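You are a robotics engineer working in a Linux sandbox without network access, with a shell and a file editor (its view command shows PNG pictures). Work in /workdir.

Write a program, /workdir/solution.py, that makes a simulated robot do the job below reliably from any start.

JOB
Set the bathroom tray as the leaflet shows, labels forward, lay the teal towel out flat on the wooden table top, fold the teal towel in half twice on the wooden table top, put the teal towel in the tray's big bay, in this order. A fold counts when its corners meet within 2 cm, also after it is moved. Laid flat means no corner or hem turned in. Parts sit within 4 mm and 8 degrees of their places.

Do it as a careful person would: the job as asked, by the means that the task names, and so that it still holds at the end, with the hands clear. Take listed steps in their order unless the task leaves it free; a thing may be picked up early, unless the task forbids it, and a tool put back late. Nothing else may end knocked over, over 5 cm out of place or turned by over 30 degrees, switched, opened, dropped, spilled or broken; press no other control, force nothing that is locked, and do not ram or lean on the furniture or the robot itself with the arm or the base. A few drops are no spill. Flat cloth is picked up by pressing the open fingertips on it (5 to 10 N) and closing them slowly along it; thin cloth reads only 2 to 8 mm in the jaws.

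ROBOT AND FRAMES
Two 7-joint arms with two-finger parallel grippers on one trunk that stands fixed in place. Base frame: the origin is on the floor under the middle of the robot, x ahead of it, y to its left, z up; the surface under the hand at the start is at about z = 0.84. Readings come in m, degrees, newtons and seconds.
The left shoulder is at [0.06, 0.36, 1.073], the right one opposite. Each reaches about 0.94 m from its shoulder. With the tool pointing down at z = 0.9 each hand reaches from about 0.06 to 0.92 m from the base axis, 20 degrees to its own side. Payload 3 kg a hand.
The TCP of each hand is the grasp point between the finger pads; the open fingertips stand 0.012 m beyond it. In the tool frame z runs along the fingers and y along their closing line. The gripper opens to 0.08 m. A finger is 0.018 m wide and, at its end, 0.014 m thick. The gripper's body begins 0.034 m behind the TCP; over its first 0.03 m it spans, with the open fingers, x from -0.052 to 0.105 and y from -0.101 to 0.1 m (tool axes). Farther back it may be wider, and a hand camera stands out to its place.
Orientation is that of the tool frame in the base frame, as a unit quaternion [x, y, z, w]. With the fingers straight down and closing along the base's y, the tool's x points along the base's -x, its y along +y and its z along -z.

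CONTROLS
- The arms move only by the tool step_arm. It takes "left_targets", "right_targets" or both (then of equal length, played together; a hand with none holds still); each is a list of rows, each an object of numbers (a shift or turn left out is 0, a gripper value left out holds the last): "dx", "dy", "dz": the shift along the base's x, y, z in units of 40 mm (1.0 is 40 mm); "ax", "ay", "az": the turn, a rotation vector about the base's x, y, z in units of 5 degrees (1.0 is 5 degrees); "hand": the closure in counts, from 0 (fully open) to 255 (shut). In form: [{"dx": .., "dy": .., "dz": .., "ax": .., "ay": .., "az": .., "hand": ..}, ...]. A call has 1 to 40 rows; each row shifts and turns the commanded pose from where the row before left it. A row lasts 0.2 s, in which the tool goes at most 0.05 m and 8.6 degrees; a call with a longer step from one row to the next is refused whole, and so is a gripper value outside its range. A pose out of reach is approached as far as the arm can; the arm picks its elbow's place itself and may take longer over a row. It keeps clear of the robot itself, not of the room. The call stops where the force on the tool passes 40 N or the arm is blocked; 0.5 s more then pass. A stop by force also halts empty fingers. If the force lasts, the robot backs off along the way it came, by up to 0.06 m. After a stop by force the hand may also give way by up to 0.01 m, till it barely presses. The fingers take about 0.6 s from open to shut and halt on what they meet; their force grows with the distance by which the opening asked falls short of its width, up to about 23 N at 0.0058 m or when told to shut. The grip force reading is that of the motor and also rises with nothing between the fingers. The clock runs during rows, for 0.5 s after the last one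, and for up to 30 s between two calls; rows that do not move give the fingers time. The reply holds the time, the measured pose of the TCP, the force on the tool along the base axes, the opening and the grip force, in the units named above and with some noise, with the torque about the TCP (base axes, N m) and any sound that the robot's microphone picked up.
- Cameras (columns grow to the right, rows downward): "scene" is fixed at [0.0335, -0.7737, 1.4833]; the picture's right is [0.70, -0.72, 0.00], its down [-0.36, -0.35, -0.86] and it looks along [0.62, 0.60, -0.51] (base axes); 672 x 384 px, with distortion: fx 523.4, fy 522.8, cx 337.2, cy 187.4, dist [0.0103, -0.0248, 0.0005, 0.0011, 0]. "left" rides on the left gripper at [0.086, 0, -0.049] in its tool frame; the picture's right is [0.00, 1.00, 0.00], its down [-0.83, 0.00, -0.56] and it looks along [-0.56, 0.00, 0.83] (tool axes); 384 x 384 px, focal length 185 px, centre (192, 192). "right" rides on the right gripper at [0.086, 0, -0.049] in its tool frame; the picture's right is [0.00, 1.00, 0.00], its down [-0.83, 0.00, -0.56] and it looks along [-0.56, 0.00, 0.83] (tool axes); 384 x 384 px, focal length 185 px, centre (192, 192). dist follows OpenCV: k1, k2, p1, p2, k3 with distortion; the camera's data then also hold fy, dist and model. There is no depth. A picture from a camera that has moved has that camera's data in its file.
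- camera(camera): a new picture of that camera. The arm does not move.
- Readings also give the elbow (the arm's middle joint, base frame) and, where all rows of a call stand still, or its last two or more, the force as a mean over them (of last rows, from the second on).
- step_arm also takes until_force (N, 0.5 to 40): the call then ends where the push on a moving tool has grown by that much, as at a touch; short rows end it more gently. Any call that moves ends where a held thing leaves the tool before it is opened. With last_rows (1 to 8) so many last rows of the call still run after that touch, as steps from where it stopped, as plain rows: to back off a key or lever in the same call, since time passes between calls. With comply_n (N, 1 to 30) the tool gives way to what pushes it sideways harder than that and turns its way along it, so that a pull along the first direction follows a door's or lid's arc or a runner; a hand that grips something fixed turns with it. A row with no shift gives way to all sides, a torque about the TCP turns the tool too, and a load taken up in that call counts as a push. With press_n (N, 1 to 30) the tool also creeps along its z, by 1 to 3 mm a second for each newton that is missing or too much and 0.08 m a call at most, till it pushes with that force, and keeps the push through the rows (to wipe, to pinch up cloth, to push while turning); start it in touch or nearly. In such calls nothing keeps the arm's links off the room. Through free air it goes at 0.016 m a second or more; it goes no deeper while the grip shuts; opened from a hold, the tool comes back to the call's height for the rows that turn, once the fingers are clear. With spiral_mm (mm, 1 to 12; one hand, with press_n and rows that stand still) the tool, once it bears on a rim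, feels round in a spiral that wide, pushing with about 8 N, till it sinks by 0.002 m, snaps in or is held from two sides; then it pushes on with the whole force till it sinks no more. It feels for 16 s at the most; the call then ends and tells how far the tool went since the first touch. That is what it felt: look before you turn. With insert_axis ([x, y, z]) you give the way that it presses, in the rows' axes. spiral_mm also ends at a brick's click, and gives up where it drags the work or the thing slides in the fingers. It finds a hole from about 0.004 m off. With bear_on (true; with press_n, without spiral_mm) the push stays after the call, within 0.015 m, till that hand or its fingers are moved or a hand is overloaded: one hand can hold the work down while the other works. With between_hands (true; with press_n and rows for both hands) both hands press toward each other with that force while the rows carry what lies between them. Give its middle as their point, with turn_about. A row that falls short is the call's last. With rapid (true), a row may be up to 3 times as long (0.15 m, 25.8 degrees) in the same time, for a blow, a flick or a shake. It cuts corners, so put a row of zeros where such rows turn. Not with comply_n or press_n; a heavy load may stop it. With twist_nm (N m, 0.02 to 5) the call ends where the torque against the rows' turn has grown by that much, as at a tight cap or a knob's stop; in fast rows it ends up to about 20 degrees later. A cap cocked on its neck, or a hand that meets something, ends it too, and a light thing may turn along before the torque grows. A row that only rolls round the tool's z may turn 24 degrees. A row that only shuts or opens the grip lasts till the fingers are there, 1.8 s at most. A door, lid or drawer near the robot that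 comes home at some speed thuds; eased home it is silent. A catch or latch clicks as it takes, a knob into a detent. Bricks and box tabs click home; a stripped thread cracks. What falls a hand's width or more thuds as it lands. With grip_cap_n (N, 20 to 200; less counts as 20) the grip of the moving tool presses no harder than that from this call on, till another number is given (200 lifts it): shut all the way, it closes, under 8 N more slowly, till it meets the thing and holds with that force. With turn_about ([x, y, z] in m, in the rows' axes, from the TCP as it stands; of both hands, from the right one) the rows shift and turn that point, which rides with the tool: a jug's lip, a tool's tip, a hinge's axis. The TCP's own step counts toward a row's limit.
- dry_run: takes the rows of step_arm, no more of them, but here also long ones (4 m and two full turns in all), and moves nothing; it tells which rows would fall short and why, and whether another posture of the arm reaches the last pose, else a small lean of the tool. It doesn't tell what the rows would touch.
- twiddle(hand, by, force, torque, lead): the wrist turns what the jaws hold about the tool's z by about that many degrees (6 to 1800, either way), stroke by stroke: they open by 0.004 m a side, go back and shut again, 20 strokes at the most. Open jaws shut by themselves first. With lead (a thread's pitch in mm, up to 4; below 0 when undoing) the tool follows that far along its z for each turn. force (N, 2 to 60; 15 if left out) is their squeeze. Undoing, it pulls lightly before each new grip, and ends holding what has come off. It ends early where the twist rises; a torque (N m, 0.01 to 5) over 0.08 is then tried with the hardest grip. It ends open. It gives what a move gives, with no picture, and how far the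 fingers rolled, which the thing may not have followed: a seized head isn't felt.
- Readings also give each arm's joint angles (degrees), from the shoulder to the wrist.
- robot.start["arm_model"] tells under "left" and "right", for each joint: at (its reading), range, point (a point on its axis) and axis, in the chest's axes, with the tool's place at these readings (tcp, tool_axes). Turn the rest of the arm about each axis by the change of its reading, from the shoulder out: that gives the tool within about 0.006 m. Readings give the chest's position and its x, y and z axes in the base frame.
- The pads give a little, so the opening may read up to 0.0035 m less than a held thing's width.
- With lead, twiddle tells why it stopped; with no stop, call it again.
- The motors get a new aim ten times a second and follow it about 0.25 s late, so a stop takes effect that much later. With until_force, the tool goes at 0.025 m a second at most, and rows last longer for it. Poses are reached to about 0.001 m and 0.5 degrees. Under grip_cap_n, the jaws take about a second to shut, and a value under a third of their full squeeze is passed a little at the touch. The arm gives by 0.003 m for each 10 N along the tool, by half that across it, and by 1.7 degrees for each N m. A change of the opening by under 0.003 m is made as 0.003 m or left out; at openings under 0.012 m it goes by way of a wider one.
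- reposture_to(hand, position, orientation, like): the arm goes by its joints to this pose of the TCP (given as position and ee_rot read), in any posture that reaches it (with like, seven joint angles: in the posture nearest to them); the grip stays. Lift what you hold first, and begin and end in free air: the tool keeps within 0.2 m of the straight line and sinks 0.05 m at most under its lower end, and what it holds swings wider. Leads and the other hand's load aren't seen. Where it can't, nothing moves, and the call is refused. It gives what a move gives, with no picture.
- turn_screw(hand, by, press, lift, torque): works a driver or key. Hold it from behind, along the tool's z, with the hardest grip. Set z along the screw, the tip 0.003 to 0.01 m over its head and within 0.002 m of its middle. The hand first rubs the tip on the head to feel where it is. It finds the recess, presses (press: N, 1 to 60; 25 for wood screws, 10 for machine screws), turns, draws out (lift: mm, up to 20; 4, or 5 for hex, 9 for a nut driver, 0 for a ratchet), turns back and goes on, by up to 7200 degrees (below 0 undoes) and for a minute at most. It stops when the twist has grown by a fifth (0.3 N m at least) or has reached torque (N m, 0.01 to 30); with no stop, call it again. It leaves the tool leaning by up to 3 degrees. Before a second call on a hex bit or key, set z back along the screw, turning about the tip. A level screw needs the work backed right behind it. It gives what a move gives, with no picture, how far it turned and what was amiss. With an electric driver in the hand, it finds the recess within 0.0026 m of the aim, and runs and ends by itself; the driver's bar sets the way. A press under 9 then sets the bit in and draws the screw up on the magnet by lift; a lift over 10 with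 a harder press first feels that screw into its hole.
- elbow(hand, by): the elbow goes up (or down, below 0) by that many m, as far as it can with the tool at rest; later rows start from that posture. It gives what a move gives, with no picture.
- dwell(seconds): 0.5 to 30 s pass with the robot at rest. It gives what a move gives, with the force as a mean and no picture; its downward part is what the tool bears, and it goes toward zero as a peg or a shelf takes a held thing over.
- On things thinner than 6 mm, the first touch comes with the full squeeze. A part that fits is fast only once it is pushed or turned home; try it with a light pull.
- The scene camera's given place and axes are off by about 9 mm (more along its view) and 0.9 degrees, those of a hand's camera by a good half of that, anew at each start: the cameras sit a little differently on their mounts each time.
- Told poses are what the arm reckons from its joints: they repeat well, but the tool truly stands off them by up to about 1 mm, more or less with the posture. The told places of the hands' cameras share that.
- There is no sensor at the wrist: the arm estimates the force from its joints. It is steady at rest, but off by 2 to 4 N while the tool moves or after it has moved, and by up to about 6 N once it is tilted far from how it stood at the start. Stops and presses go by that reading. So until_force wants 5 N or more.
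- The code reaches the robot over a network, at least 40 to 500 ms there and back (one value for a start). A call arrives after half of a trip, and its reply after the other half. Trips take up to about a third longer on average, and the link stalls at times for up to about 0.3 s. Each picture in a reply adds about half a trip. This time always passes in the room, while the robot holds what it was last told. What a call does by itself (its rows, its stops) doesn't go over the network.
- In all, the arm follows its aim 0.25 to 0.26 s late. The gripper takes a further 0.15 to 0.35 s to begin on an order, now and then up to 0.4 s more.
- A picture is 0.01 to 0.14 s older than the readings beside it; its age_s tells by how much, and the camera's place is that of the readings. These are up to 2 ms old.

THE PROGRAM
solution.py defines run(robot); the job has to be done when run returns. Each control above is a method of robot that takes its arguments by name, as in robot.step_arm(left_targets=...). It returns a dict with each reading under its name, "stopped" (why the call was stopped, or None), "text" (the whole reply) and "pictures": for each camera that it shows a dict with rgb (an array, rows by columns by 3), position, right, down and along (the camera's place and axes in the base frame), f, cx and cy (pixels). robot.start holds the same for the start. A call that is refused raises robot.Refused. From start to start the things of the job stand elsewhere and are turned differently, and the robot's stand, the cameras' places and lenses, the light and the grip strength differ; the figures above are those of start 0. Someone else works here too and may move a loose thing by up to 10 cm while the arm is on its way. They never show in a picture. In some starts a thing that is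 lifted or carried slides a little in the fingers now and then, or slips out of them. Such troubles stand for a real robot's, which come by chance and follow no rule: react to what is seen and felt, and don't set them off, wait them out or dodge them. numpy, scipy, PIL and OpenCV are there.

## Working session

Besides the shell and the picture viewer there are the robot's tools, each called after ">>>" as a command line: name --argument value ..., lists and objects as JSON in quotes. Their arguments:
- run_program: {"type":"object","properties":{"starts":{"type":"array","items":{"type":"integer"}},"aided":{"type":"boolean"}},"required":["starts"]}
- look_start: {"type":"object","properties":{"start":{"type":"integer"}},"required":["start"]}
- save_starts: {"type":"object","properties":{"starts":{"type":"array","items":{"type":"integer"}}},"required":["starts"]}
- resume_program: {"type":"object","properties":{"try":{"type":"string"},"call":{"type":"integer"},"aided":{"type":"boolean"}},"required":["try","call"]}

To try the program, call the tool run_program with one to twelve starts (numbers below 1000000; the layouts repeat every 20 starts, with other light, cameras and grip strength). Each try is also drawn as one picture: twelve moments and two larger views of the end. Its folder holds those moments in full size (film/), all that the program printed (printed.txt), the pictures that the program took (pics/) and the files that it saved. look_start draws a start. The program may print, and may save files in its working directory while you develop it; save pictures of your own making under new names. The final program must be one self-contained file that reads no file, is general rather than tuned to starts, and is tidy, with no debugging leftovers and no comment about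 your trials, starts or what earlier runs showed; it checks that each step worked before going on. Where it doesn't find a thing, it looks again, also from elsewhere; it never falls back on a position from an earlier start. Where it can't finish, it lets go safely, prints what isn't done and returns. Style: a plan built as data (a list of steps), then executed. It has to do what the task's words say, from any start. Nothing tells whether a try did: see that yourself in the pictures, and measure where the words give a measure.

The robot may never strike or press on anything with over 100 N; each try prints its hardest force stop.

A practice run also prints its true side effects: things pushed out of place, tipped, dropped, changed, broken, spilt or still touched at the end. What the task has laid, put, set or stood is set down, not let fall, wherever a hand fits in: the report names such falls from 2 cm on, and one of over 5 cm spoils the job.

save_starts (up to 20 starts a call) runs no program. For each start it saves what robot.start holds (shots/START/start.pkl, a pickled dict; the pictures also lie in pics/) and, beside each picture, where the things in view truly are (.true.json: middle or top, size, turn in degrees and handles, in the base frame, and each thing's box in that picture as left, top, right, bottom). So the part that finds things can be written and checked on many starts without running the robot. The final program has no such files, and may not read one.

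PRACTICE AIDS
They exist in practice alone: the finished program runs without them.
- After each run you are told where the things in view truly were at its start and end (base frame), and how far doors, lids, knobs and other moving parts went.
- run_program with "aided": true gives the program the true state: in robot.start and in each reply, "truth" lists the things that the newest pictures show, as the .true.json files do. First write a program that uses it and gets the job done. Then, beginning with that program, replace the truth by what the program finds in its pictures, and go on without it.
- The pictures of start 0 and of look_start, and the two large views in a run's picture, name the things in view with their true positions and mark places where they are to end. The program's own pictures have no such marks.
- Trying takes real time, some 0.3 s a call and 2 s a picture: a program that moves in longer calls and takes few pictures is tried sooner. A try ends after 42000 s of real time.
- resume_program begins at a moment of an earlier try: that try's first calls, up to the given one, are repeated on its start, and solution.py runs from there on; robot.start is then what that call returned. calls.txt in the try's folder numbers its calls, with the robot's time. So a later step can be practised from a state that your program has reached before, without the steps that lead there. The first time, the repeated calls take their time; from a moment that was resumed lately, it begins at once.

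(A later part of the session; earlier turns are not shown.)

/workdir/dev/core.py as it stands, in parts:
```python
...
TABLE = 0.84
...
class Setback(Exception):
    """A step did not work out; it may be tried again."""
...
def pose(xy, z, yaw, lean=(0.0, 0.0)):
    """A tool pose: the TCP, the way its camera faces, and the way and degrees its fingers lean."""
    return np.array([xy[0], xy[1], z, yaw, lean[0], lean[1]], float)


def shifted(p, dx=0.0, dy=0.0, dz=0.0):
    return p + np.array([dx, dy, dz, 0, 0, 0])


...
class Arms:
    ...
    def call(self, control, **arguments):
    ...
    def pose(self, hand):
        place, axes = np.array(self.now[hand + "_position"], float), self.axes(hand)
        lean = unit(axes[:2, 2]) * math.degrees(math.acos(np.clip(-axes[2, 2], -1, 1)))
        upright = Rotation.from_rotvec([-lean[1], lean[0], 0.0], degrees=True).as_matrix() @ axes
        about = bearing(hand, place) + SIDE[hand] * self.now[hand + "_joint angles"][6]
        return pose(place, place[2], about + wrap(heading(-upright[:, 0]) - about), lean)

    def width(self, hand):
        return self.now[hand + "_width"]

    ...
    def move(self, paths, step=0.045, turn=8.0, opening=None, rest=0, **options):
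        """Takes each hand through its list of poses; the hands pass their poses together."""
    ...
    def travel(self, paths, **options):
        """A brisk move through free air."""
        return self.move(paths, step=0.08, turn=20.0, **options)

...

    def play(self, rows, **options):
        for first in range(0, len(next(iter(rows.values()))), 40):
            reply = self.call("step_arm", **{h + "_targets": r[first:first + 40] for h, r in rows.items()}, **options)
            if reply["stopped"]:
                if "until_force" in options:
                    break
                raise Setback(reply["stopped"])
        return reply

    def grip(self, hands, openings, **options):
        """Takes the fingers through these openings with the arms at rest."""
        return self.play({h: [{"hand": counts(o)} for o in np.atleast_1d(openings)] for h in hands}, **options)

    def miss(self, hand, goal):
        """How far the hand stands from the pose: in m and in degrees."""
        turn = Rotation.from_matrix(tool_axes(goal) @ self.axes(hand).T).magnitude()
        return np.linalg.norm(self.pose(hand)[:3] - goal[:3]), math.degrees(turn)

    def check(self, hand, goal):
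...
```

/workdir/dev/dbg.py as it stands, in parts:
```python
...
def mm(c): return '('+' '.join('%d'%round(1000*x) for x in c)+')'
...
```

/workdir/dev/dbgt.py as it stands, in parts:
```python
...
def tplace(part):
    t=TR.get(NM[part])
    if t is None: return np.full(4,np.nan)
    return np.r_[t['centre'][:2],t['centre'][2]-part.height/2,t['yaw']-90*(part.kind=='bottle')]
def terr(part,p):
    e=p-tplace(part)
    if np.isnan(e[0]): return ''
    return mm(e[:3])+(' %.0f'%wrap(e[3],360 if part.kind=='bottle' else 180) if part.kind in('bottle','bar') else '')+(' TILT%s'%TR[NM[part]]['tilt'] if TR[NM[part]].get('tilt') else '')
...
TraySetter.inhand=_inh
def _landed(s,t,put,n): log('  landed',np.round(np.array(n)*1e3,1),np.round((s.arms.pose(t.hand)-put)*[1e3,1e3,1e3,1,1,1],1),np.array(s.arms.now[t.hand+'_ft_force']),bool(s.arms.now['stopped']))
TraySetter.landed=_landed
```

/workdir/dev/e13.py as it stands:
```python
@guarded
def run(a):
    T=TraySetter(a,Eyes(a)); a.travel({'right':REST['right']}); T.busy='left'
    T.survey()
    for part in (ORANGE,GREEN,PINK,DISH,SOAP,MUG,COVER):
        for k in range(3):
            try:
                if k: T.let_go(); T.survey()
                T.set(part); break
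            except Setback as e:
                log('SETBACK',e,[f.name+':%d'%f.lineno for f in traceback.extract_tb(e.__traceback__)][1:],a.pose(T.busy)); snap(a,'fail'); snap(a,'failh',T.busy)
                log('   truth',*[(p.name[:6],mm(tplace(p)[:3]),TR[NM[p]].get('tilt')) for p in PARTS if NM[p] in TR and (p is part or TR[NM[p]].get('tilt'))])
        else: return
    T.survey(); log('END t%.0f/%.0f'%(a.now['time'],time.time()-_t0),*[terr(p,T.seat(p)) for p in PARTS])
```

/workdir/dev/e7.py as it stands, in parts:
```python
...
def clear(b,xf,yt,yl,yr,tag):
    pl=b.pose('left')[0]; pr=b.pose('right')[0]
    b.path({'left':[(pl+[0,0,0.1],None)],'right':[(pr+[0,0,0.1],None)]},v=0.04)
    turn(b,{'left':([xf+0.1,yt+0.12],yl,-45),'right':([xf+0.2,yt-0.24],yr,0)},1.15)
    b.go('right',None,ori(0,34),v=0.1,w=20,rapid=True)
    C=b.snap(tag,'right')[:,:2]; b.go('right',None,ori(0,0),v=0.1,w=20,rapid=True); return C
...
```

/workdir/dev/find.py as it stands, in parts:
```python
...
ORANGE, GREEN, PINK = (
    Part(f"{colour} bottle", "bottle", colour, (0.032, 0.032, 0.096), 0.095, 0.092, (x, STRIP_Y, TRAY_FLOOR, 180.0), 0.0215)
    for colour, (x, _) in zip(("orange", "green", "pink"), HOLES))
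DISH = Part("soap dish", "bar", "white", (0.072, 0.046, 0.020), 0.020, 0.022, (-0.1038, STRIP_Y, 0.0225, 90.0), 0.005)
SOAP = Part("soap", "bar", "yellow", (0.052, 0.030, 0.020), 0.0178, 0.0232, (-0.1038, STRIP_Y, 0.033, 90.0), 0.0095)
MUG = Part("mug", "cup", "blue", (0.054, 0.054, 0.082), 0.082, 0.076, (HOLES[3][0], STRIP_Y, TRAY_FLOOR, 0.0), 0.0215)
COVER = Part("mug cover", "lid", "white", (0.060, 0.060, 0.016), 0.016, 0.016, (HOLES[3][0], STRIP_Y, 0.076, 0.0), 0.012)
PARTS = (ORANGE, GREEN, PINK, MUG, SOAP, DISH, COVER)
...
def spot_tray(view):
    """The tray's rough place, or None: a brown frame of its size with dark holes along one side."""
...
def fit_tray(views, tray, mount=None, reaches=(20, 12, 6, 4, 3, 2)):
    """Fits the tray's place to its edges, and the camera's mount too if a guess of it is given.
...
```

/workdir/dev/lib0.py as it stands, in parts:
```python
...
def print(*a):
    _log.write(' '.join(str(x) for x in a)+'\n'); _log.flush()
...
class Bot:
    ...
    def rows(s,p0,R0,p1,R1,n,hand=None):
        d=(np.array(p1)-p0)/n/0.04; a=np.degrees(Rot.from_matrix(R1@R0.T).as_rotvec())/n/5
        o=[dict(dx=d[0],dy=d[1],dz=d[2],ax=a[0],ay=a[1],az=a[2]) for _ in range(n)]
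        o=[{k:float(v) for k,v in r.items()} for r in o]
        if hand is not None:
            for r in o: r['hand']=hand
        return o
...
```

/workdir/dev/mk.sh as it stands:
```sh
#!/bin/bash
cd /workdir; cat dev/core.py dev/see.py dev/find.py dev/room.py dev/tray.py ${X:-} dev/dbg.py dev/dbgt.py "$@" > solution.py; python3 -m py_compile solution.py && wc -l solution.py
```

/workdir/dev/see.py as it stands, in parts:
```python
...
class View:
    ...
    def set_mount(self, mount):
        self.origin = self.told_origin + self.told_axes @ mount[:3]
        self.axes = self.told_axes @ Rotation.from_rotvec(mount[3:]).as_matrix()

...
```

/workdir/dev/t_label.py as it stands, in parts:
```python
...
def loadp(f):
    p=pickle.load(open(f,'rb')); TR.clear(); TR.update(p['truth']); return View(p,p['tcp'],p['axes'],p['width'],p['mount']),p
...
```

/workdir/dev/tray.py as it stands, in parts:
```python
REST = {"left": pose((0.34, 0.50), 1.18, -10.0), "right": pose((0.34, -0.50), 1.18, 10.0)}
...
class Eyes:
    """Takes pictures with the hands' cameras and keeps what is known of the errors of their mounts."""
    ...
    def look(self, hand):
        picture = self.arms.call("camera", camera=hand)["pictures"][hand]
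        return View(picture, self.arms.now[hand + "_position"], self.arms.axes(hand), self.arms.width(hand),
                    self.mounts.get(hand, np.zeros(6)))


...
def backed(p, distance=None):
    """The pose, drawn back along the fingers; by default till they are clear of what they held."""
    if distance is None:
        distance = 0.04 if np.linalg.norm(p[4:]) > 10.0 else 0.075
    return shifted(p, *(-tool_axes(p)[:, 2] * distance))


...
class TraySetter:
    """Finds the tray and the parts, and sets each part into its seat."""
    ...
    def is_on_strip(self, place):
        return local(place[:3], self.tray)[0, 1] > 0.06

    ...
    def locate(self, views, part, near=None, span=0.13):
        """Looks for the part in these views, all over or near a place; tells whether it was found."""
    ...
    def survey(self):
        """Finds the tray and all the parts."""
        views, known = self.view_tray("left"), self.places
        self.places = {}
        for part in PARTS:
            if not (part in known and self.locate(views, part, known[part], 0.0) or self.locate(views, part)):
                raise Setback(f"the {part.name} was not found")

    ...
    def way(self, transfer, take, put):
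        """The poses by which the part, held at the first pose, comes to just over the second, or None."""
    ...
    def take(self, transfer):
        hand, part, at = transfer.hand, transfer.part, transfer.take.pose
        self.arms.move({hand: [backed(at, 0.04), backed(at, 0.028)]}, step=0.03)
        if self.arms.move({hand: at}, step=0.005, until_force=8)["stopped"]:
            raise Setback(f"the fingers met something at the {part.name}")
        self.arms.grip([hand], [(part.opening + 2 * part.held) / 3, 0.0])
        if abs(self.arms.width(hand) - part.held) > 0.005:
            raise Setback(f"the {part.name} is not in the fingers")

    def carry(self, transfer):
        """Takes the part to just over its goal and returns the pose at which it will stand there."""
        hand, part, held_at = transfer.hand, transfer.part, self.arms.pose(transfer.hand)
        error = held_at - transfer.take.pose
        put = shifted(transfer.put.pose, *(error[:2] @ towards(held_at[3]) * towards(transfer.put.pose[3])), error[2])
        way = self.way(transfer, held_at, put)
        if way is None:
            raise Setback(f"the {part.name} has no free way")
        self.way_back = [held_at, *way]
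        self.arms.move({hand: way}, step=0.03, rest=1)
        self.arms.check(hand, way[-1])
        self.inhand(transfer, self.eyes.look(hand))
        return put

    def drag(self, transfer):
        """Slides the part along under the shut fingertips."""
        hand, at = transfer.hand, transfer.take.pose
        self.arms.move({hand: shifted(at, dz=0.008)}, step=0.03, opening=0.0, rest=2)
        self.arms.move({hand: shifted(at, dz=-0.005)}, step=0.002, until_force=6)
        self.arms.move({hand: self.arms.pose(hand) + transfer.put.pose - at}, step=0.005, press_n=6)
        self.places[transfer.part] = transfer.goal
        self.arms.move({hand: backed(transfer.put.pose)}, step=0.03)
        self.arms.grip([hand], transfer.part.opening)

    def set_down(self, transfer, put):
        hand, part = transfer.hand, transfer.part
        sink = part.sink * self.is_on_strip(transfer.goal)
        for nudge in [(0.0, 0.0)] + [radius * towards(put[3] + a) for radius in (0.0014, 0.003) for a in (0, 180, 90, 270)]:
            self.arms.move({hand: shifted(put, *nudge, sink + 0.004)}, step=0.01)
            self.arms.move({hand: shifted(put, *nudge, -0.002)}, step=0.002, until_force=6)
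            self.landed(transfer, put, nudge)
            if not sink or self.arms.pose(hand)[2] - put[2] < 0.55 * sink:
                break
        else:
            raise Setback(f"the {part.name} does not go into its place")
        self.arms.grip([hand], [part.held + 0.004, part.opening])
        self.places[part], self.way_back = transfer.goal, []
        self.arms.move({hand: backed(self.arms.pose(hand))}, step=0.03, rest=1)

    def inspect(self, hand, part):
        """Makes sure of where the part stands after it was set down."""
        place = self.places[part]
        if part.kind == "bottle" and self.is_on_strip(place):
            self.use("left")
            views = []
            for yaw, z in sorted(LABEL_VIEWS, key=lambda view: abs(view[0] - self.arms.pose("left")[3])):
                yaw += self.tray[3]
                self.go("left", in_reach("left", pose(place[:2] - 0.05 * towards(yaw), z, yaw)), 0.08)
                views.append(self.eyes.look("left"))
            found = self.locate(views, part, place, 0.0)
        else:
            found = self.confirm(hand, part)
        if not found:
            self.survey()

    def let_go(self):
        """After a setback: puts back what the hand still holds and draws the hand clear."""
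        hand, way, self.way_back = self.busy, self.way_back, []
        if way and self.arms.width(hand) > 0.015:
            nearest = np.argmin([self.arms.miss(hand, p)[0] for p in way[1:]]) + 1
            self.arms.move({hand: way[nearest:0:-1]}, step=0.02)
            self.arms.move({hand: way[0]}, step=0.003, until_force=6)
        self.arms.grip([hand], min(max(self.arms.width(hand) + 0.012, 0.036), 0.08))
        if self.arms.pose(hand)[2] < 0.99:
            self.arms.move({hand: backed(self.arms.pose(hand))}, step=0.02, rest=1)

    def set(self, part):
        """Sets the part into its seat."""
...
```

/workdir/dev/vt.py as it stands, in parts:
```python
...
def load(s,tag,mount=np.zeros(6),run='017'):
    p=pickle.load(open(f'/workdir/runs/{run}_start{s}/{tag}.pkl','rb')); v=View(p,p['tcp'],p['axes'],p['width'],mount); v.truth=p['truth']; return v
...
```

```bash
cd /workdir; dev/mk.sh dev/e13.py; cat > dev/t_loc.py <<'E'
exec(open('/workdir/dev/t_label.py').read().split("if __name__")[0])
log=lambda *a:0
def one(d):
    L=[l for l in open(d+'/log.txt')]; E={}; out=[]
    rng=np.random.default_rng(1)
    for l in L:
        m=re.match(r' p(\d+) loc (.*?) (\(|NOT)',l)
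        if not m: continue
        n=int(m[1]); part=[q for q in PARTS if q.name==m[2]][0]
        v,p=loadp(d+'/p%03d.pkl'%n)
        if p['caller']!='confirm': continue
        T=TraySetter(None,None); T.tray=T.first_tray=np.r_[TR['wooden bathroom tray']['centre'][:2],TABLE,TR['wooden bathroom tray']['yaw']+90]
        T.places={q:tplace(q) for q in PARTS if np.isfinite(tplace(q)[0])}
        if part not in T.places: continue
        t=T.places[part].copy(); T.fitted=lambda *a:0
        lean=math.degrees(math.acos(min(1,-v.tool[2,2])))
        ok=T.locate([v],part,t+[*rng.normal(0,.001,2),0,0],0.13*(lean<15))
        e=T.places[part]-t
        if not ok or np.linalg.norm(e[:2])>0.0022: out.append('%s p%d %s %s %s'%(d[-3:],n,part.name,mm(e[:3]) if ok else 'NO','strip' if T.is_on_strip(t) else ''))
        if ok and not(part.kind=='bottle' and T.is_on_strip(t)): E.setdefault(part.name,[]).append(np.linalg.norm(e[:2]))
    return E,out
import multiprocessing as mp
A={}
for E,out in mp.Pool(2).map(one,sorted(glob.glob('/workdir/runs/0%s_*'%sys.argv[1]))):
    for k in E: A.setdefault(k,[]).extend(E[k])
    for o in out: print(o)
for k,e in A.items(): e=np.array(e)*1e3; print(k,len(e),'median %.1f max %.1f'%(np.median(e),e.max()))
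E
time OMP_NUM_THREADS=1 python3 dev/t_loc.py '2[13]' 2>&1 | cut -c1-200
```

```text
1283 solution.py
303 p5 orange bottle (2 0 0) 
303 p17 mug (2 1 0) 
303 p19 mug (3 2 0) 
307 p32 soap dish (-2 1 0) 
313 p13 green bottle (-97 -95 0) 
313 p16 green bottle (-97 -95 0) 
408 p45 mug cover (1 -2 1) strip
416 p49 soap dish (1 2 0) strip
416 p50 soap (1 3 0) 
416 p61 soap (1 2 0) strip
416 p70 soap (1 2 0) strip
416 p76 mug (1 2 0) strip
418 p35 soap dish (-1 2 0) 
orange bottle 15 median 1.3 max 2.4
mug 32 median 1.2 max 3.4
green bottle 12 median 1.6 max 135.8
pink bottle 14 median 1.2 max 1.7
soap dish 25 median 1.6 max 2.5
soap 35 median 1.1 max 3.1
mug cover 26 median 0.9 max 2.2
real	0m40.098s
user	1m6.256s
sys	0m1.030s
```

```bash
cd /workdir; grep -n "p13 \|p16 " runs/02[13]_start313/log.txt | cut -c1-150; cat > dev/t_surv.py <<'E'
exec(open('/workdir/dev/t_label.py').read().split("if __name__")[0])
log=lambda *a:0
def one(d):
    fs=sorted(glob.glob(d+'/p*.pkl')); P=[pickle.load(open(f,'rb')) for f in fs]; out=[]; i=0; mounts={}
    while i<len(fs):
        if P[i]['caller']!='view_tray': i+=1; continue
        h=P[i]['hand']; k=4 if h=='left' else 3
        if i+k>len(fs): break
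        vs=[loadp(f)[0] for f in fs[i:i+k]]; TR.clear()
        for p in P[i:i+k]: TR.update(p['truth'])
        t=TR['wooden bathroom tray']; true=np.r_[t['centre'][:2],TABLE,t['yaw']+90]
        t0=time.time()
        if h not in mounts:
            tray,mounts[h],met=fit_tray(vs,spot_tray(vs[0]) if h=='left' else true+[.001,.001,0,0],np.zeros(6)); tag='first'
        else:
            for v in vs: v.set_mount(mounts[h])
            tray,_,met=fit_tray(vs,spot_tray(vs[0])); tag='again'
        s='%s p%d %s %s met%.2f tray%s %.1f'%(d[-3:],i+1,h,tag,met,mm((tray-true)[:2]),tray[3]-true[3])
        if h=='left':
            T=TraySetter(None,None); T.tray=T.first_tray=tray; T.fitted=lambda *a:0
            for part in PARTS:
                ok=T.locate(vs,part); s+=' | '+(terr(part,T.places[part]) if ok else 'NO')
        out.append(s+' %.0fs'%(time.time()-t0)); i+=k
    return out
import multiprocessing as mp
for out in mp.Pool(2).map(one,sorted(glob.glob('/workdir/runs/0%s_*'%sys.argv[1]))):
    for o in out: print(o)
E
time OMP_NUM_THREADS=1 python3 dev/t_surv.py '23' 2>&1 | cut -c1-220
```

```text
runs/021_start313/log.txt:33: p13 loc green bottle (0 0 0) 1 q0.66/1.28
runs/021_start313/log.txt:41: p16 loc green bottle (2 0 0) 0 q0.70/1.40
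runs/023_start313/log.txt:21:  p13 inhand (-4 0 1) 1 w 0.0205
runs/023_start313/log.txt:26: p16 loc green bottle (0 1 0) 2 q0.73/1.29
300 p1 left first met1.00 tray(1 2) 0.1 | (0 2 0) -6 | (1 3 0) 7 | (1 2 0) -2 | (1 2 0) | (0 2 0) 0 | (1 2 0) 0 | (0 2 0) 7s
300 p5 right first met1.00 tray(-1 0) -0.1 0s
300 p46 left again met0.58 tray(0 3) -0.1 | (2 2 0) 2 | (1 3 0) 4 | (2 4 0) -2 | NO | (1 1 0) 10 | NO | NO 5s
313 p1 left first met0.99 tray(1 -1) 0.1 | (1 0 0) -5 | (1 1 0) 7 | (1 0 0) -1 | (1 1 0) | (1 1 0) -1 | (1 0 0) 0 | (1 0 0) 7s
313 p9 right first met0.92 tray(0 0) -0.0 0s
313 p47 left again met0.48 tray(1 0) -0.2 | (0 -1 0) 3 | (2 0 0) 4 | (2 1 0) 2 | NO | (1 -1 0) 1 | NO | NO 4s
401 p1 left first met0.98 tray(1 -2) -0.1 | (0 -2 0) -13 | (0 -2 0) -7 | (1 -2 0) 5 | (1 -1 0) | (1 -1 0) -0 | (0 -2 0) 0 | (0 -2 0) 7s
401 p9 right first met0.91 tray(2 0) 0.2 0s
401 p45 left again met0.51 tray(0 -1) -0.5 | (0 -2 0) 2 | (0 0 0) 4 | (1 0 0) -2 | NO | (1 -2 0) 0 | NO | NO 5s
406 p1 left first met0.97 tray(1 -1) -0.0 | (1 0 0) -7 | (1 1 0) 10 | (2 1 0) -18 | (1 1 0) | (2 1 0) -0 | (1 0 0) -0 | (1 0 0) 6s
406 p12 right first met0.93 tray(0 0) 0.1 0s
406 p45 left again met0.45 tray(1 0) -0.3 | (1 0 0) 5 | (2 0 0) 6 | (3 0 0) 0 | NO | (2 -1 0) -1 | NO | NO 4s
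408 p1 left first met0.99 tray(-1 -1) 0.3 | (-1 0 0) -5 | (-1 0 0) -2 | (-1 0 0) 2 | (0 0 0) | (0 0 0) 1 | (0 0 0) 1 | (0 -1 0) 7s
408 p5 right first met0.98 tray(0 0) 0.0 0s
408 p46 left again met0.37 tray(-1 0) -0.1 | (-1 1 0) 3 | (-2 -1 0) 5 | (-2 1 0) 0 | NO | (-1 -2 0) 1 | NO | NO 5s
414 p1 left first met0.98 tray(-1 1) 0.0 | (-1 2 0) 8 | (-1 1 0) 6 | (-1 1 0) -1 | (-1 1 0) | (-1 2 0) -0 | (-1 1 0) 0 | (-1 2 0) 6s
414 p12 right first met0.89 tray(1 0) 0.0 0s
414 p24 left again met0.78 tray(-1 1) 0.0 | (-1 2 0) 5 | (-2 1 0) 6 | (-1 1 0) -0 | (-1 2 0) | (-1 2 0) -0 | (-1 1 0) 0 | (-1 2 0) 6s
414 p45 left again met0.73 tray(-2 1) -0.2 | (-1 1 0) 6 | (-2 1 0) 10 | (-2 0 0) 1 | (-1 1 0) | (-1 2 0) 0 | (-1 1 0) 0 | (-2 2 0) 6s
414 p51 left again met0.70 tray(-1 0) 0.3 | (-1 1 0) 5 | (-2 1 0) 9 | (-2 0 0) 0 | (-1 1 0) | (-1 2 0) 0 | (-1 1 0) 0 | (-1 2 0) 6s
416 p1 left first met0.98 tray(1 1) -0.1 | (0 1 0) -3 | (1 1 0) -20 | (1 1 0) 1 | (1 1 0) | (1 2 0) 0 | (1 1 0) 0 | (1 2 0) 6s
416 p5 right first met0.95 tray(0 2) 0.2 0s
416 p41 left again met0.76 tray(0 1) -0.6 | (2 -1 0) 1 | (2 -1 0) 1 | (1 0 0) 1 | (-1 1 0) | (1 2 0) -1 | (1 2 0) -0 | (0 2 0) 5s
416 p80 left again met0.44 tray(1 2) -0.4 | (2 1 0) 0 | (2 1 0) 2 | (1 1 0) 1 | NO | (2 1 0) -1 | NO | NO 4s
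418 p1 left first met1.00 tray(1 1) 0.3 | (1 1 0) -7 | (2 1 0) -16 | (1 1 0) 2 | (1 1 0) | (1 1 0) 0 | (1 1 0) 0 | (1 0 0) 7s
418 p9 right first met0.92 tray(0 1) 0.2 0s
418 p37 left again met0.86 tray(1 0) -0.1 | (1 1 0) 3 | (1 0 0) 3 | (1 0 0) 3 | (1 1 0) | (1 1 0) 0 | (1 0 0) 0 | (2 1 0) 6s
418 p52 left again met0.46 tray(1 1) -0.2 | (1 2 0) 2 | (1 1 0) 3 | (1 1 0) 0 | NO | (1 1 0) 1 | NO | NO 5s
real	1m8.350s
user	1m57.706s
sys	0m1.496s
```

```bash
cd /workdir; python3 - <<'E'
import re
s=open('dev/tray.py').read()
old=s[s.index("    def set_down(self"):s.index("    def inspect(self")]
new='''    def set_down(self, transfer, put):
        """Lowers the part till it touches; where that is on the rim of its seat, the hand feels for the way in."""
        hand, part = transfer.hand, transfer.part
        sink = part.sink * self.is_on_strip(transfer.goal)
        self.arms.touch({hand: shifted(put, dz=-0.002)}, 6)
        self.landed(transfer, put, "touch")
        if sink and self.arms.pose(hand)[2] - put[2] > 0.4 * sink:
            self.arms.feel(hand)
            self.landed(transfer, put, "feel")
            if self.arms.pose(hand)[2] - put[2] > max(0.7 * sink, 0.012):
                raise Setback(f"the {part.name} does not go into its place")
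        self.arms.grip([hand], [part.held + 0.004, part.opening])
        self.places[part], self.way_back = transfer.goal, []
        self.arms.move({hand: backed(self.arms.pose(hand))}, step=0.03, rest=1)

'''
s=s.replace(old,new)
s=s.replace('''if self.arms.move({hand: at}, step=0.005, until_force=8)["stopped"]:''','''if self.arms.touch({hand: at}, 8):''')
s=s.replace('''self.arms.move({hand: shifted(at, dz=-0.005)}, step=0.002, until_force=6)''','''self.arms.touch({hand: shifted(at, dz=-0.005)}, 6)''')
s=s.replace('''self.arms.move({hand: way[0]}, step=0.003, until_force=6)''','''self.arms.touch({hand: way[0]}, 6)''')
s=s.replace("        self.inhand(transfer, self.eyes.look(hand))\n","        self.inhand(transfer, self.eyes.look(hand))\n")
open('dev/tray.py','w').write(s)
s=open('dev/core.py').read()
old=s[s.index("    def play(self"):s.index("    def grip(self")]
new='''    def play(self, rows, **options):
        for first in range(0, len(next(iter(rows.values()))), 40):
            reply = self.call("step_arm", **{h + "_targets": r[first:first + 40] for h, r in rows.items()}, **options)
            if reply["stopped"]:
                if "spiral_mm" in options or "until_force" in options and "as much as was asked" in reply["stopped"]:
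                    break
                raise Setback(reply["stopped"])
        return reply

    def touch(self, paths, force, step=0.004):
        """Moves slowly till the push on the hand has grown by the force; tells whether it did."""
        return bool(self.move(paths, step=step, until_force=force)["stopped"])

    def feel(self, hand):
        """Presses what the hand holds down on a rim and feels round for the hole."""
        self.play({hand: [{}, {}]}, press_n=8, spiral_mm=5, insert_axis=[0.0, 0.0, -1.0])

'''
s=s.replace(old,new)
open('dev/core.py','w').write(s)
s=open('dev/dbgt.py').read()
s=s.replace("np.round(np.array(n)*1e3,1),","n,")
s=s.replace("bool(s.arms.now['stopped']))","bool(s.arms.now['stopped']),'t%.0f'%s.arms.now['time'])")
open('dev/dbgt.py','w').write(s)
E
grep -h -i "left the tool\|as much as was asked" runs/023_start41*/calls.txt runs/023_start41*/log.txt | cut -c1-400 | sort | uniq -c | sort -rn | head -5; head -5 runs/023_start414/calls.txt | cut -c1-300; grep TRANSFER runs/023_start{300,408,406}/log.txt | cut -c10-120
```

```text
      1 SETBACK stopped in row 4 (right hand): the held thing left the tool; the commanded pose is now the measured one ['set:1154', 'carry:1087', 'move:160', 'play:178'] [0.5238, 0.209, 0.9684, 14.9488, 24.2316, 6.208]
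      1    NOTE ['stopped in row 4 (right hand): the held thing left the tool; the commanded pose is now the measured one'] w 0.0799 0
      1    NOTE ['stopped in row 1 (right hand): the held thing left the tool; the commanded pose is now the measured one'] w 0.08 0.003
1 1.4 s step_arm
2 2.6 s step_arm
3 2.7 s camera
4 4.4 s step_arm
5 4.5 s camera
start300/log.txt:t38 TRANSFER left orange bottle cost 0.9 yaw 46->15 lean 0 to (26 98 6)
start300/log.txt:t71 TRANSFER right orange bottle cost 6.5 yaw 16->15 lean 45 to (110 98 6)
start300/log.txt:t102 TRANSFER left green bottle cost 1.6 yaw 27->60 lean 0 to (26 98 6)
start300/log.txt:t134 TRANSFER right green bottle cost 2.6 yaw 13->15 lean 25 to (68 99 6)
start300/log.txt:t165 TRANSFER left pink bottle cost 0.7 yaw 48->30 lean 0 to (26 98 6)
start300/log.txt:t194 TRANSFER left mug cost 0.0 yaw -60->-60 lean 0 to (90 10 6)
start300/log.txt:t220 TRANSFER right soap dish cost 2.8 yaw -10->90 lean 0 to (-104 98 22)
start300/log.txt:t261 TRANSFER right soap cost 0.9 yaw 78->90 lean 0 to (-104 98 33)
start300/log.txt:t284 TRANSFER right mug cost 0.3 yaw 90->135 lean 0 to (-28 98 6)
start300/log.txt:t309 TRANSFER right mug cover cost 0.6 yaw 90->90 lean 0 to (-79 -89 6)
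start300/log.txt:t323 TRANSFER right mug cover cost 0.9 yaw 45->45 lean 0 to (-28 98 76)
start408/log.txt:t28 TRANSFER left orange bottle cost 0.9 yaw 49->15 lean 0 to (26 98 6)
start408/log.txt:t55 TRANSFER right orange bottle cost 8.0 yaw 17->15 lean 45 to (110 98 6)
start408/log.txt:t83 TRANSFER left green bottle cost 3.7 yaw -172->60 lean 0 to (26 98 6)
start408/log.txt:t114 TRANSFER right green bottle cost 2.7 yaw 1->15 lean 25 to (68 98 6)
start408/log.txt:t139 TRANSFER left pink bottle cost 0.8 yaw 51->30 lean 0 to (26 98 6)
start408/log.txt:t163 TRANSFER left mug cost 0.0 yaw -75->-75 lean 0 to (90 10 6)
start408/log.txt:t184 TRANSFER right soap dish cost 2.5 yaw -10->90 lean 0 to (-104 99 22)
start408/log.txt:t202 TRANSFER right soap cost 1.2 yaw 78->90 lean 0 to (-104 99 33)
start408/log.txt:t218 TRANSFER right mug cost 0.3 yaw 90->135 lean 0 to (-28 98 6)
start408/log.txt:t238 TRANSFER right mug cover cost 0.6 yaw 90->90 lean 0 to (-60 -101 6)
start408/log.txt:t249 TRANSFER right mug cover cost 0.2 yaw 90->135 lean 0 to (-28 98 76)
start406/log.txt:t17 TRANSFER left orange bottle cost 0.7 yaw 7->-15 lean 0 to (26 98 6)
start406/log.txt:t44 TRANSFER left green bottle cost 0.4 yaw -104->-45 lean 0 to (90 -100 6)
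start406/log.txt:t75 TRANSFER right orange bottle cost 3.3 yaw 97->90 lean 45 to (110 98 6)
start406/log.txt:t101 TRANSFER left green bottle cost 0.6 yaw 50->45 lean 0 to (26 98 6)
start406/log.txt:t126 TRANSFER left green bottle cost 2.2 yaw 15->15 lean 25 to (68 98 6)
start406/log.txt:t152 TRANSFER right pink bottle cost 2.0 yaw 100->-15 lean 0 to (26 98 6)
start406/log.txt:t184 TRANSFER right soap dish cost 2.0 yaw -10->90 lean 0 to (-104 98 22)
start406/log.txt:t211 TRANSFER right soap cost 0.3 yaw 125->90 lean 0 to (-104 98 33)
start406/log.txt:t231 TRANSFER right mug cost 0.3 yaw 90->135 lean 0 to (-28 98 6)
start406/log.txt:t252 TRANSFER right mug cover cost 0.6 yaw 90->90 lean 0 to (-80 -90 6)
start406/log.txt:t263 TRANSFER right mug cover cost 1.0 yaw 45->45 lean 0 to (-28 98 76)
```

```bash
cd /workdir; python3 - <<'E'
s=open('dev/core.py').read()
s=s.replace('''if "spiral_mm" in options or "until_force" in options and "as much as was asked" in reply["stopped"]:
                    break
                raise Setback(reply["stopped"])''','''if "left the tool" in reply["stopped"] or not {"until_force", "spiral_mm"} & set(options):
                    raise Setback(reply["stopped"])
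                break''')
open('dev/core.py','w').write(s)
E
cat > dev/e16.py <<'E'
_sd=TraySetter.set_down
def trial(s,t,put):
    a=s.arms
    if s.is_on_strip(t.goal) and t.part in TEST:
        for off in ((3,0),(-2,3),(0,-4.5)):
            q=shifted(put,off[0]/1e3,off[1]/1e3)
            a.move({t.hand:shifted(q,dz=t.part.sink+0.005)},step=0.01); a.touch({t.hand:shifted(q,dz=-0.002)},6); s.landed(t,put,off)
            a.feel(t.hand); s.landed(t,put,'feel'); s.eyes.look(t.hand); tr=TR['wooden bathroom tray']; log('    part',terr(t.part,t.goal),'tray',tr['centre'],tr['yaw'],'w',a.width(t.hand))
            a.move({t.hand:shifted(a.pose(t.hand),dz=put[2]+t.part.sink+0.006-a.pose(t.hand)[2])},step=0.01)
        a.move({t.hand:shifted(put,dz=t.part.sink+0.005)},step=0.01)
    _sd(s,t,put)
TraySetter.set_down=trial
PL={8:([ORANGE],[ORANGE]),28:([DISH],[DISH]),48:([MUG,COVER],[MUG,COVER]),68:([DISH,SOAP],[SOAP])}
todo,TEST=PL[START]
@guarded
def run(a):
    T=TraySetter(a,Eyes(a)); a.travel({'right':REST['right']}); T.busy='left'
    T.survey()
    for part in todo: T.set(part)
    log('END')
E
dev/mk.sh dev/e16.py; python3 dev/mock.py 8 | tail -2; tail -2 /tmp/m_start8/log.txt | cut -c1-200
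```

```text
1297 solution.py
mock ok, sim time 12
t8 TRANSFER left orange bottle cost 0.6 yaw -86->-105 lean 0 to (26 99 6)
SETBACK the orange bottle is not in the fingers ['set:1202', 'g:1264', 'take:1125'] [0.5257, -0.0547, 0.938, -86.0, 0.0, -0.0] [0.34, -0.5, 1.18, 10.0, 0.0, 0.0]
```

>>> run_program --starts '[8,28,48,68]' --aided true

```text
start 8: the program ran to its end; ended at 239 s after 77 calls; force stops 0; side effects: bath shampoo is still touched; picture: runs/024_start8/film.png
truly, at the start (base frame, m): shampoo refill middle [0.54, -0.045, 0.894], turned -60.0 degrees; shower gel refill middle [0.514, 0.067, 0.894], turned 22.0 degrees; body lotion refill middle [0.54, 0.012, 0.894], turned -70.0 degrees; tooth mug middle [0.45, 0.06, 0.887], turned -90.0 degrees; china soap dish middle [0.455, -0.032, 0.856], turned -10.0 degrees; lemon soap middle [0.367, 0.045, 0.856], turned -102.0 degrees; mug cover middle [0.365, -0.04, 0.854], turned -90.0 degrees; teal towel middle [0.461, -0.337, 0.86], its own corners [[0.541, -0.248, 0.843], [0.467, -0.322, 0.843], [0.289, -0.302, 0.843], [0.469, -0.499, 0.843]], 35% lying open; wooden table top top [0.695, -0.35, 0.84], turned -90.0 degrees; tray's big bay top [0.455, 0.014, 0.846], turned -90.0 degrees; wooden bathroom tray middle [0.455, 0.06, 0.855], turned -90.0 degrees; yellow t-shirt middle [0.418, 0.357, 0.89], its own corners (two of the hem, then the upper outer ends) [[0.41, 0.437, 0.858], [0.421, 0.365, 0.857], [0.32, 0.308, 0.857], [0.494, 0.412, 0.857]], the middle of its top edge [0.394, 0.27, 0.864], 20% lying open; small blue tub middle [0.409, 0.361, 0.894], turned -90.0 degrees
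truly, at the end (base frame, m): shampoo refill middle [0.569, 0.155, 0.915], turned -71.0 degrees; shower gel refill middle [0.516, 0.067, 0.894], turned 23.0 degrees; body lotion refill middle [0.542, 0.012, 0.894], turned -70.0 degrees; tooth mug middle [0.452, 0.06, 0.887], turned -90.0 degrees; china soap dish middle [0.457, -0.032, 0.856], turned -10.0 degrees; lemon soap middle [0.369, 0.045, 0.856], turned -102.0 degrees; mug cover middle [0.367, -0.041, 0.854], turned -90.0 degrees; teal towel middle [0.461, -0.337, 0.86], its own corners [[0.541, -0.248, 0.843], [0.467, -0.322, 0.843], [0.289, -0.302, 0.843], [0.469, -0.499, 0.843]], 35% lying open; wooden table top top [0.695, -0.35, 0.84], turned -90.0 degrees; tray's big bay top [0.457, 0.014, 0.846], turned -90.0 degrees; wooden bathroom tray middle [0.457, 0.06, 0.855], turned -90.0 degrees; laundry scale middle [0.716, 0.33, 0.915], turned -90.0 degrees; press stud middle [0.73, 0.025, 0.842], turned 90.0 degrees; laundry scale pan middle [0.72, 0.33, 1.035], slid to 0.0003 (shut 0.0, open 0.03); face towel middle [0.72, 0.33, 1.039], its own corners [[0.852, 0.264, 1.037], [0.851, 0.269, 1.042], [0.59, 0.27, 1.043], [0.591, 0.266, 1.037]], 52% lying open; yellow t-shirt middle [0.418, 0.357, 0.89], its own corners (two of the hem, then the upper outer ends) [[0.41, 0.437, 0.858], [0.421, 0.365, 0.857], [0.32, 0.308, 0.857], [0.494, 0.412, 0.857]], the middle of its top edge [0.394, 0.27, 0.864], 20% lying open
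truly, parts that move: stud press lever turns from 0 (shut) to 38 (open) degrees: -0 at the start, -0 to -0 on the way, -0 at the end; laundry scale pan slides from 0 (shut) to 30 (open) mm: 0.3 at the start, 0.3 to 0.3 on the way, 0.3 at the end; stud press ram slides from 0 (shut) to 46 (open) mm: -0 at the start, -0 to -0 on the way, -0 at the end

start 28: the program ran to its end; ended at 56 s after 27 calls; force stops 1, the hardest at 40 N; side effects: bath mug is still touched; picture: runs/024_start28/film.png
truly, at the start (base frame, m): shampoo refill middle [0.54, -0.045, 0.894], turned -60.0 degrees; shower gel refill middle [0.514, 0.067, 0.894], turned 22.0 degrees; body lotion refill middle [0.54, 0.012, 0.894], turned -70.0 degrees; tooth mug middle [0.45, 0.06, 0.887], turned -90.0 degrees; china soap dish middle [0.455, -0.032, 0.856], turned -10.0 degrees; lemon soap middle [0.367, 0.045, 0.856], turned -102.0 degrees; mug cover middle [0.365, -0.04, 0.854], turned -90.0 degrees; teal towel middle [0.461, -0.337, 0.86], its own corners [[0.541, -0.248, 0.843], [0.467, -0.322, 0.843], [0.289, -0.302, 0.843], [0.469, -0.499, 0.843]], 35% lying open; wooden table top top [0.695, -0.35, 0.84], turned -90.0 degrees; tray's big bay top [0.455, 0.014, 0.846], turned -90.0 degrees; stud press lever middle [0.806, 0.01, 1.162], turned to -0.0 degrees (shut 0.0, open 38.0); wooden bathroom tray middle [0.455, 0.06, 0.855], turned -90.0 degrees; bathroom tray leaflet middle [0.795, -0.475, 0.973], turned -90.0 degrees; film sleeve middle [0.6, -0.65, 0.84], its own corners [[0.66, -0.73, 0.84], [0.66, -0.57, 0.84], [0.54, -0.57, 0.84], [0.54, -0.73, 0.84]], 100% lying open; press stud middle [0.73, -0.01, 0.842], turned 90.0 degrees; press stud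 middle [0.73, -0.045, 0.842], turned 90.0 degrees
truly, at the end (base frame, m): shampoo refill middle [0.54, -0.045, 0.894], turned -60.0 degrees; shower gel refill middle [0.543, 0.071, 0.894], turned -91.0 degrees; body lotion refill middle [0.54, 0.012, 0.894], turned -70.0 degrees; tooth mug middle [0.547, 0.069, 0.983], turned -91.0 degrees; china soap dish middle [0.455, -0.032, 0.856], turned -10.0 degrees; lemon soap middle [0.367, 0.045, 0.856], turned -102.0 degrees; mug cover middle [0.365, -0.04, 0.854], turned -90.0 degrees; teal towel middle [0.461, -0.337, 0.86], its own corners [[0.541, -0.248, 0.843], [0.467, -0.322, 0.843], [0.289, -0.302, 0.843], [0.469, -0.499, 0.843]], 35% lying open; wooden table top top [0.695, -0.35, 0.84], turned -90.0 degrees; tray's big bay top [0.455, 0.014, 0.846], turned -90.0 degrees; wooden bathroom tray middle [0.455, 0.06, 0.855], turned -90.0 degrees; press stud middle [0.73, 0.025, 0.842], turned 90.0 degrees; press stud middle [0.73, -0.01, 0.842], turned 90.0 degrees; press stud middle [0.73, -0.045, 0.842], turned 90.0 degrees; press stud middle [0.73, -0.08, 0.842], turned 90.0 degrees; laundry scale pan middle [0.72, 0.33, 1.035], slid to 0.0003 (shut 0.0, open 0.03)
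truly, parts that move: stud press lever turns from 0 (shut) to 38 (open) degrees: -0 at the start, -0 to -0 on the way, -0 at the end; laundry scale pan slides from 0 (shut) to 30 (open) mm: 0.3 at the start, 0.3 to 0.3 on the way, 0.3 at the end; stud press ram slides from 0 (shut) to 46 (open) mm: -0 at the start, -0 to -0 on the way, -0 at the end

start 48: the program ran to its end; ended at 326 s after 116 calls; force stops 0; side effects: none; picture: runs/024_start48/film.png
truly, at the start (base frame, m): shampoo refill middle [0.54, -0.045, 0.894], turned -60.0 degrees; shower gel refill middle [0.514, 0.067, 0.894], turned 22.0 degrees; body lotion refill middle [0.54, 0.012, 0.894], turned -70.0 degrees; tooth mug middle [0.45, 0.06, 0.887], turned -90.0 degrees; china soap dish middle [0.455, -0.032, 0.856], turned -10.0 degrees; lemon soap middle [0.367, 0.045, 0.856], turned -102.0 degrees; mug cover middle [0.365, -0.04, 0.854], turned -90.0 degrees; teal towel middle [0.461, -0.337, 0.86], its own corners [[0.541, -0.248, 0.843], [0.467, -0.322, 0.843], [0.289, -0.302, 0.843], [0.469, -0.499, 0.843]], 35% lying open; wooden table top top [0.695, -0.35, 0.84], turned -90.0 degrees; tray's big bay top [0.455, 0.014, 0.846], turned -90.0 degrees; wooden bathroom tray middle [0.455, 0.06, 0.855], turned -90.0 degrees; yellow t-shirt middle [0.418, 0.357, 0.89], its own corners (two of the hem, then the upper outer ends) [[0.41, 0.437, 0.858], [0.421, 0.365, 0.857], [0.32, 0.308, 0.857], [0.494, 0.412, 0.857]], the middle of its top edge [0.394, 0.27, 0.864], 20% lying open; bathroom tray leaflet middle [0.795, -0.475, 0.973], turned -90.0 degrees
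truly, at the end (base frame, m): shampoo refill middle [0.541, -0.053, 0.894], turned -61.0 degrees; shower gel refill middle [0.517, 0.06, 0.894], turned 21.0 degrees; body lotion refill middle [0.542, 0.004, 0.894], turned -71.0 degrees; tooth mug middle [0.437, 0.166, 0.89], turned -71.0 degrees; china soap dish middle [0.456, -0.038, 0.856], turned -11.0 degrees; lemon soap middle [0.37, 0.042, 0.856], turned -103.0 degrees; mug cover middle [0.365, -0.043, 0.854], turned -92.0 degrees; teal towel middle [0.461, -0.337, 0.86], its own corners [[0.541, -0.248, 0.843], [0.467, -0.322, 0.843], [0.289, -0.302, 0.843], [0.469, -0.499, 0.843]], 35% lying open; wooden table top top [0.695, -0.35, 0.84], turned -90.0 degrees; tray's big bay top [0.457, 0.008, 0.846], turned -91.0 degrees; wooden bathroom tray middle [0.458, 0.054, 0.855], turned -91.0 degrees; stud press lever middle [0.806, 0.01, 1.162], turned to -0.0 degrees (shut 0.0, open 38.0); press stud middle [0.73, -0.01, 0.842], turned 90.0 degrees; press stud middle [0.73, 0.025, 0.842], turned 90.0 degrees; press stud middle [0.73, -0.045, 0.842], turned 90.0 degrees; press stud middle [0.73, -0.08, 0.842], turned 90.0 degrees
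truly, parts that move: stud press lever turns from 0 (shut) to 38 (open) degrees: -0 at the start, -0 to -0 on the way, -0 at the end; laundry scale pan slides from 0 (shut) to 30 (open) mm: 0.3 at the start, 0.3 to 0.3 on the way, 0.3 at the end; stud press ram slides from 0 (shut) to 46 (open) mm: -0 at the start, -0 to -0 on the way, -0 at the end

start 68: the program ran to its end; ended at 58 s after 27 calls; force stops 1, the hardest at 56 N; side effects: bath mug is still touched; picture: runs/024_start68/film.png
truly, at the start (base frame, m): shampoo refill middle [0.54, -0.045, 0.894], turned -60.0 degrees; shower gel refill middle [0.514, 0.067, 0.894], turned 22.0 degrees; body lotion refill middle [0.54, 0.012, 0.894], turned -70.0 degrees; tooth mug middle [0.45, 0.06, 0.887], turned -90.0 degrees; china soap dish middle [0.455, -0.032, 0.856], turned -10.0 degrees; lemon soap middle [0.367, 0.045, 0.856], turned -102.0 degrees; mug cover middle [0.365, -0.04, 0.854], turned -90.0 degrees; teal towel middle [0.461, -0.337, 0.86], its own corners [[0.541, -0.248, 0.843], [0.467, -0.322, 0.843], [0.289, -0.302, 0.843], [0.469, -0.499, 0.843]], 35% lying open; wooden table top top [0.695, -0.35, 0.84], turned -90.0 degrees; tray's big bay top [0.455, 0.014, 0.846], turned -90.0 degrees; wooden bathroom tray middle [0.455, 0.06, 0.855], turned -90.0 degrees; bathroom tray leaflet middle [0.795, -0.475, 0.973], turned -90.0 degrees; yellow t-shirt middle [0.418, 0.357, 0.89], its own corners (two of the hem, then the upper outer ends) [[0.41, 0.437, 0.858], [0.421, 0.365, 0.857], [0.32, 0.308, 0.857], [0.494, 0.412, 0.857]], the middle of its top edge [0.394, 0.27, 0.864], 20% lying open; small blue tub middle [0.409, 0.361, 0.894], turned -90.0 degrees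; film sleeve middle [0.6, -0.65, 0.84], its own corners [[0.66, -0.73, 0.84], [0.66, -0.57, 0.84], [0.54, -0.57, 0.84], [0.54, -0.73, 0.84]], 100% lying open
truly, at the end (base frame, m): shampoo refill middle [0.54, -0.045, 0.894], turned -60.0 degrees; shower gel refill middle [0.544, 0.071, 0.894], turned -88.0 degrees; body lotion refill middle [0.54, 0.012, 0.894], turned -70.0 degrees; tooth mug middle [0.549, 0.069, 0.983], turned -91.0 degrees; china soap dish middle [0.455, -0.032, 0.856], turned -10.0 degrees; lemon soap middle [0.367, 0.045, 0.856], turned -102.0 degrees; mug cover middle [0.365, -0.04, 0.854], turned -90.0 degrees; teal towel middle [0.461, -0.337, 0.86], its own corners [[0.541, -0.248, 0.843], [0.467, -0.322, 0.843], [0.289, -0.302, 0.843], [0.469, -0.499, 0.843]], 35% lying open; wooden table top top [0.695, -0.35, 0.84], turned -90.0 degrees; tray's big bay top [0.455, 0.014, 0.846], turned -90.0 degrees; wooden bathroom tray middle [0.455, 0.06, 0.855], turned -90.0 degrees; press stud middle [0.73, 0.025, 0.842], turned 90.0 degrees; press stud middle [0.73, -0.01, 0.842], turned 90.0 degrees; press stud middle [0.73, -0.045, 0.842], turned 90.0 degrees; press stud middle [0.73, -0.08, 0.842], turned 90.0 degrees; stud press lever middle [0.806, 0.01, 1.162], turned to -0.0 degrees (shut 0.0, open 38.0)
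truly, parts that move: stud press lever turns from 0 (shut) to 38 (open) degrees: -0 at the start, -0 to -0 on the way, -0 at the end; laundry scale pan slides from 0 (shut) to 30 (open) mm: 0.3 at the start, 0.3 to 0.3 on the way, 0.3 at the end; stud press ram slides from 0 (shut) to 46 (open) mm: -0 at the start, -0 to -0 on the way, -0 at the end
```

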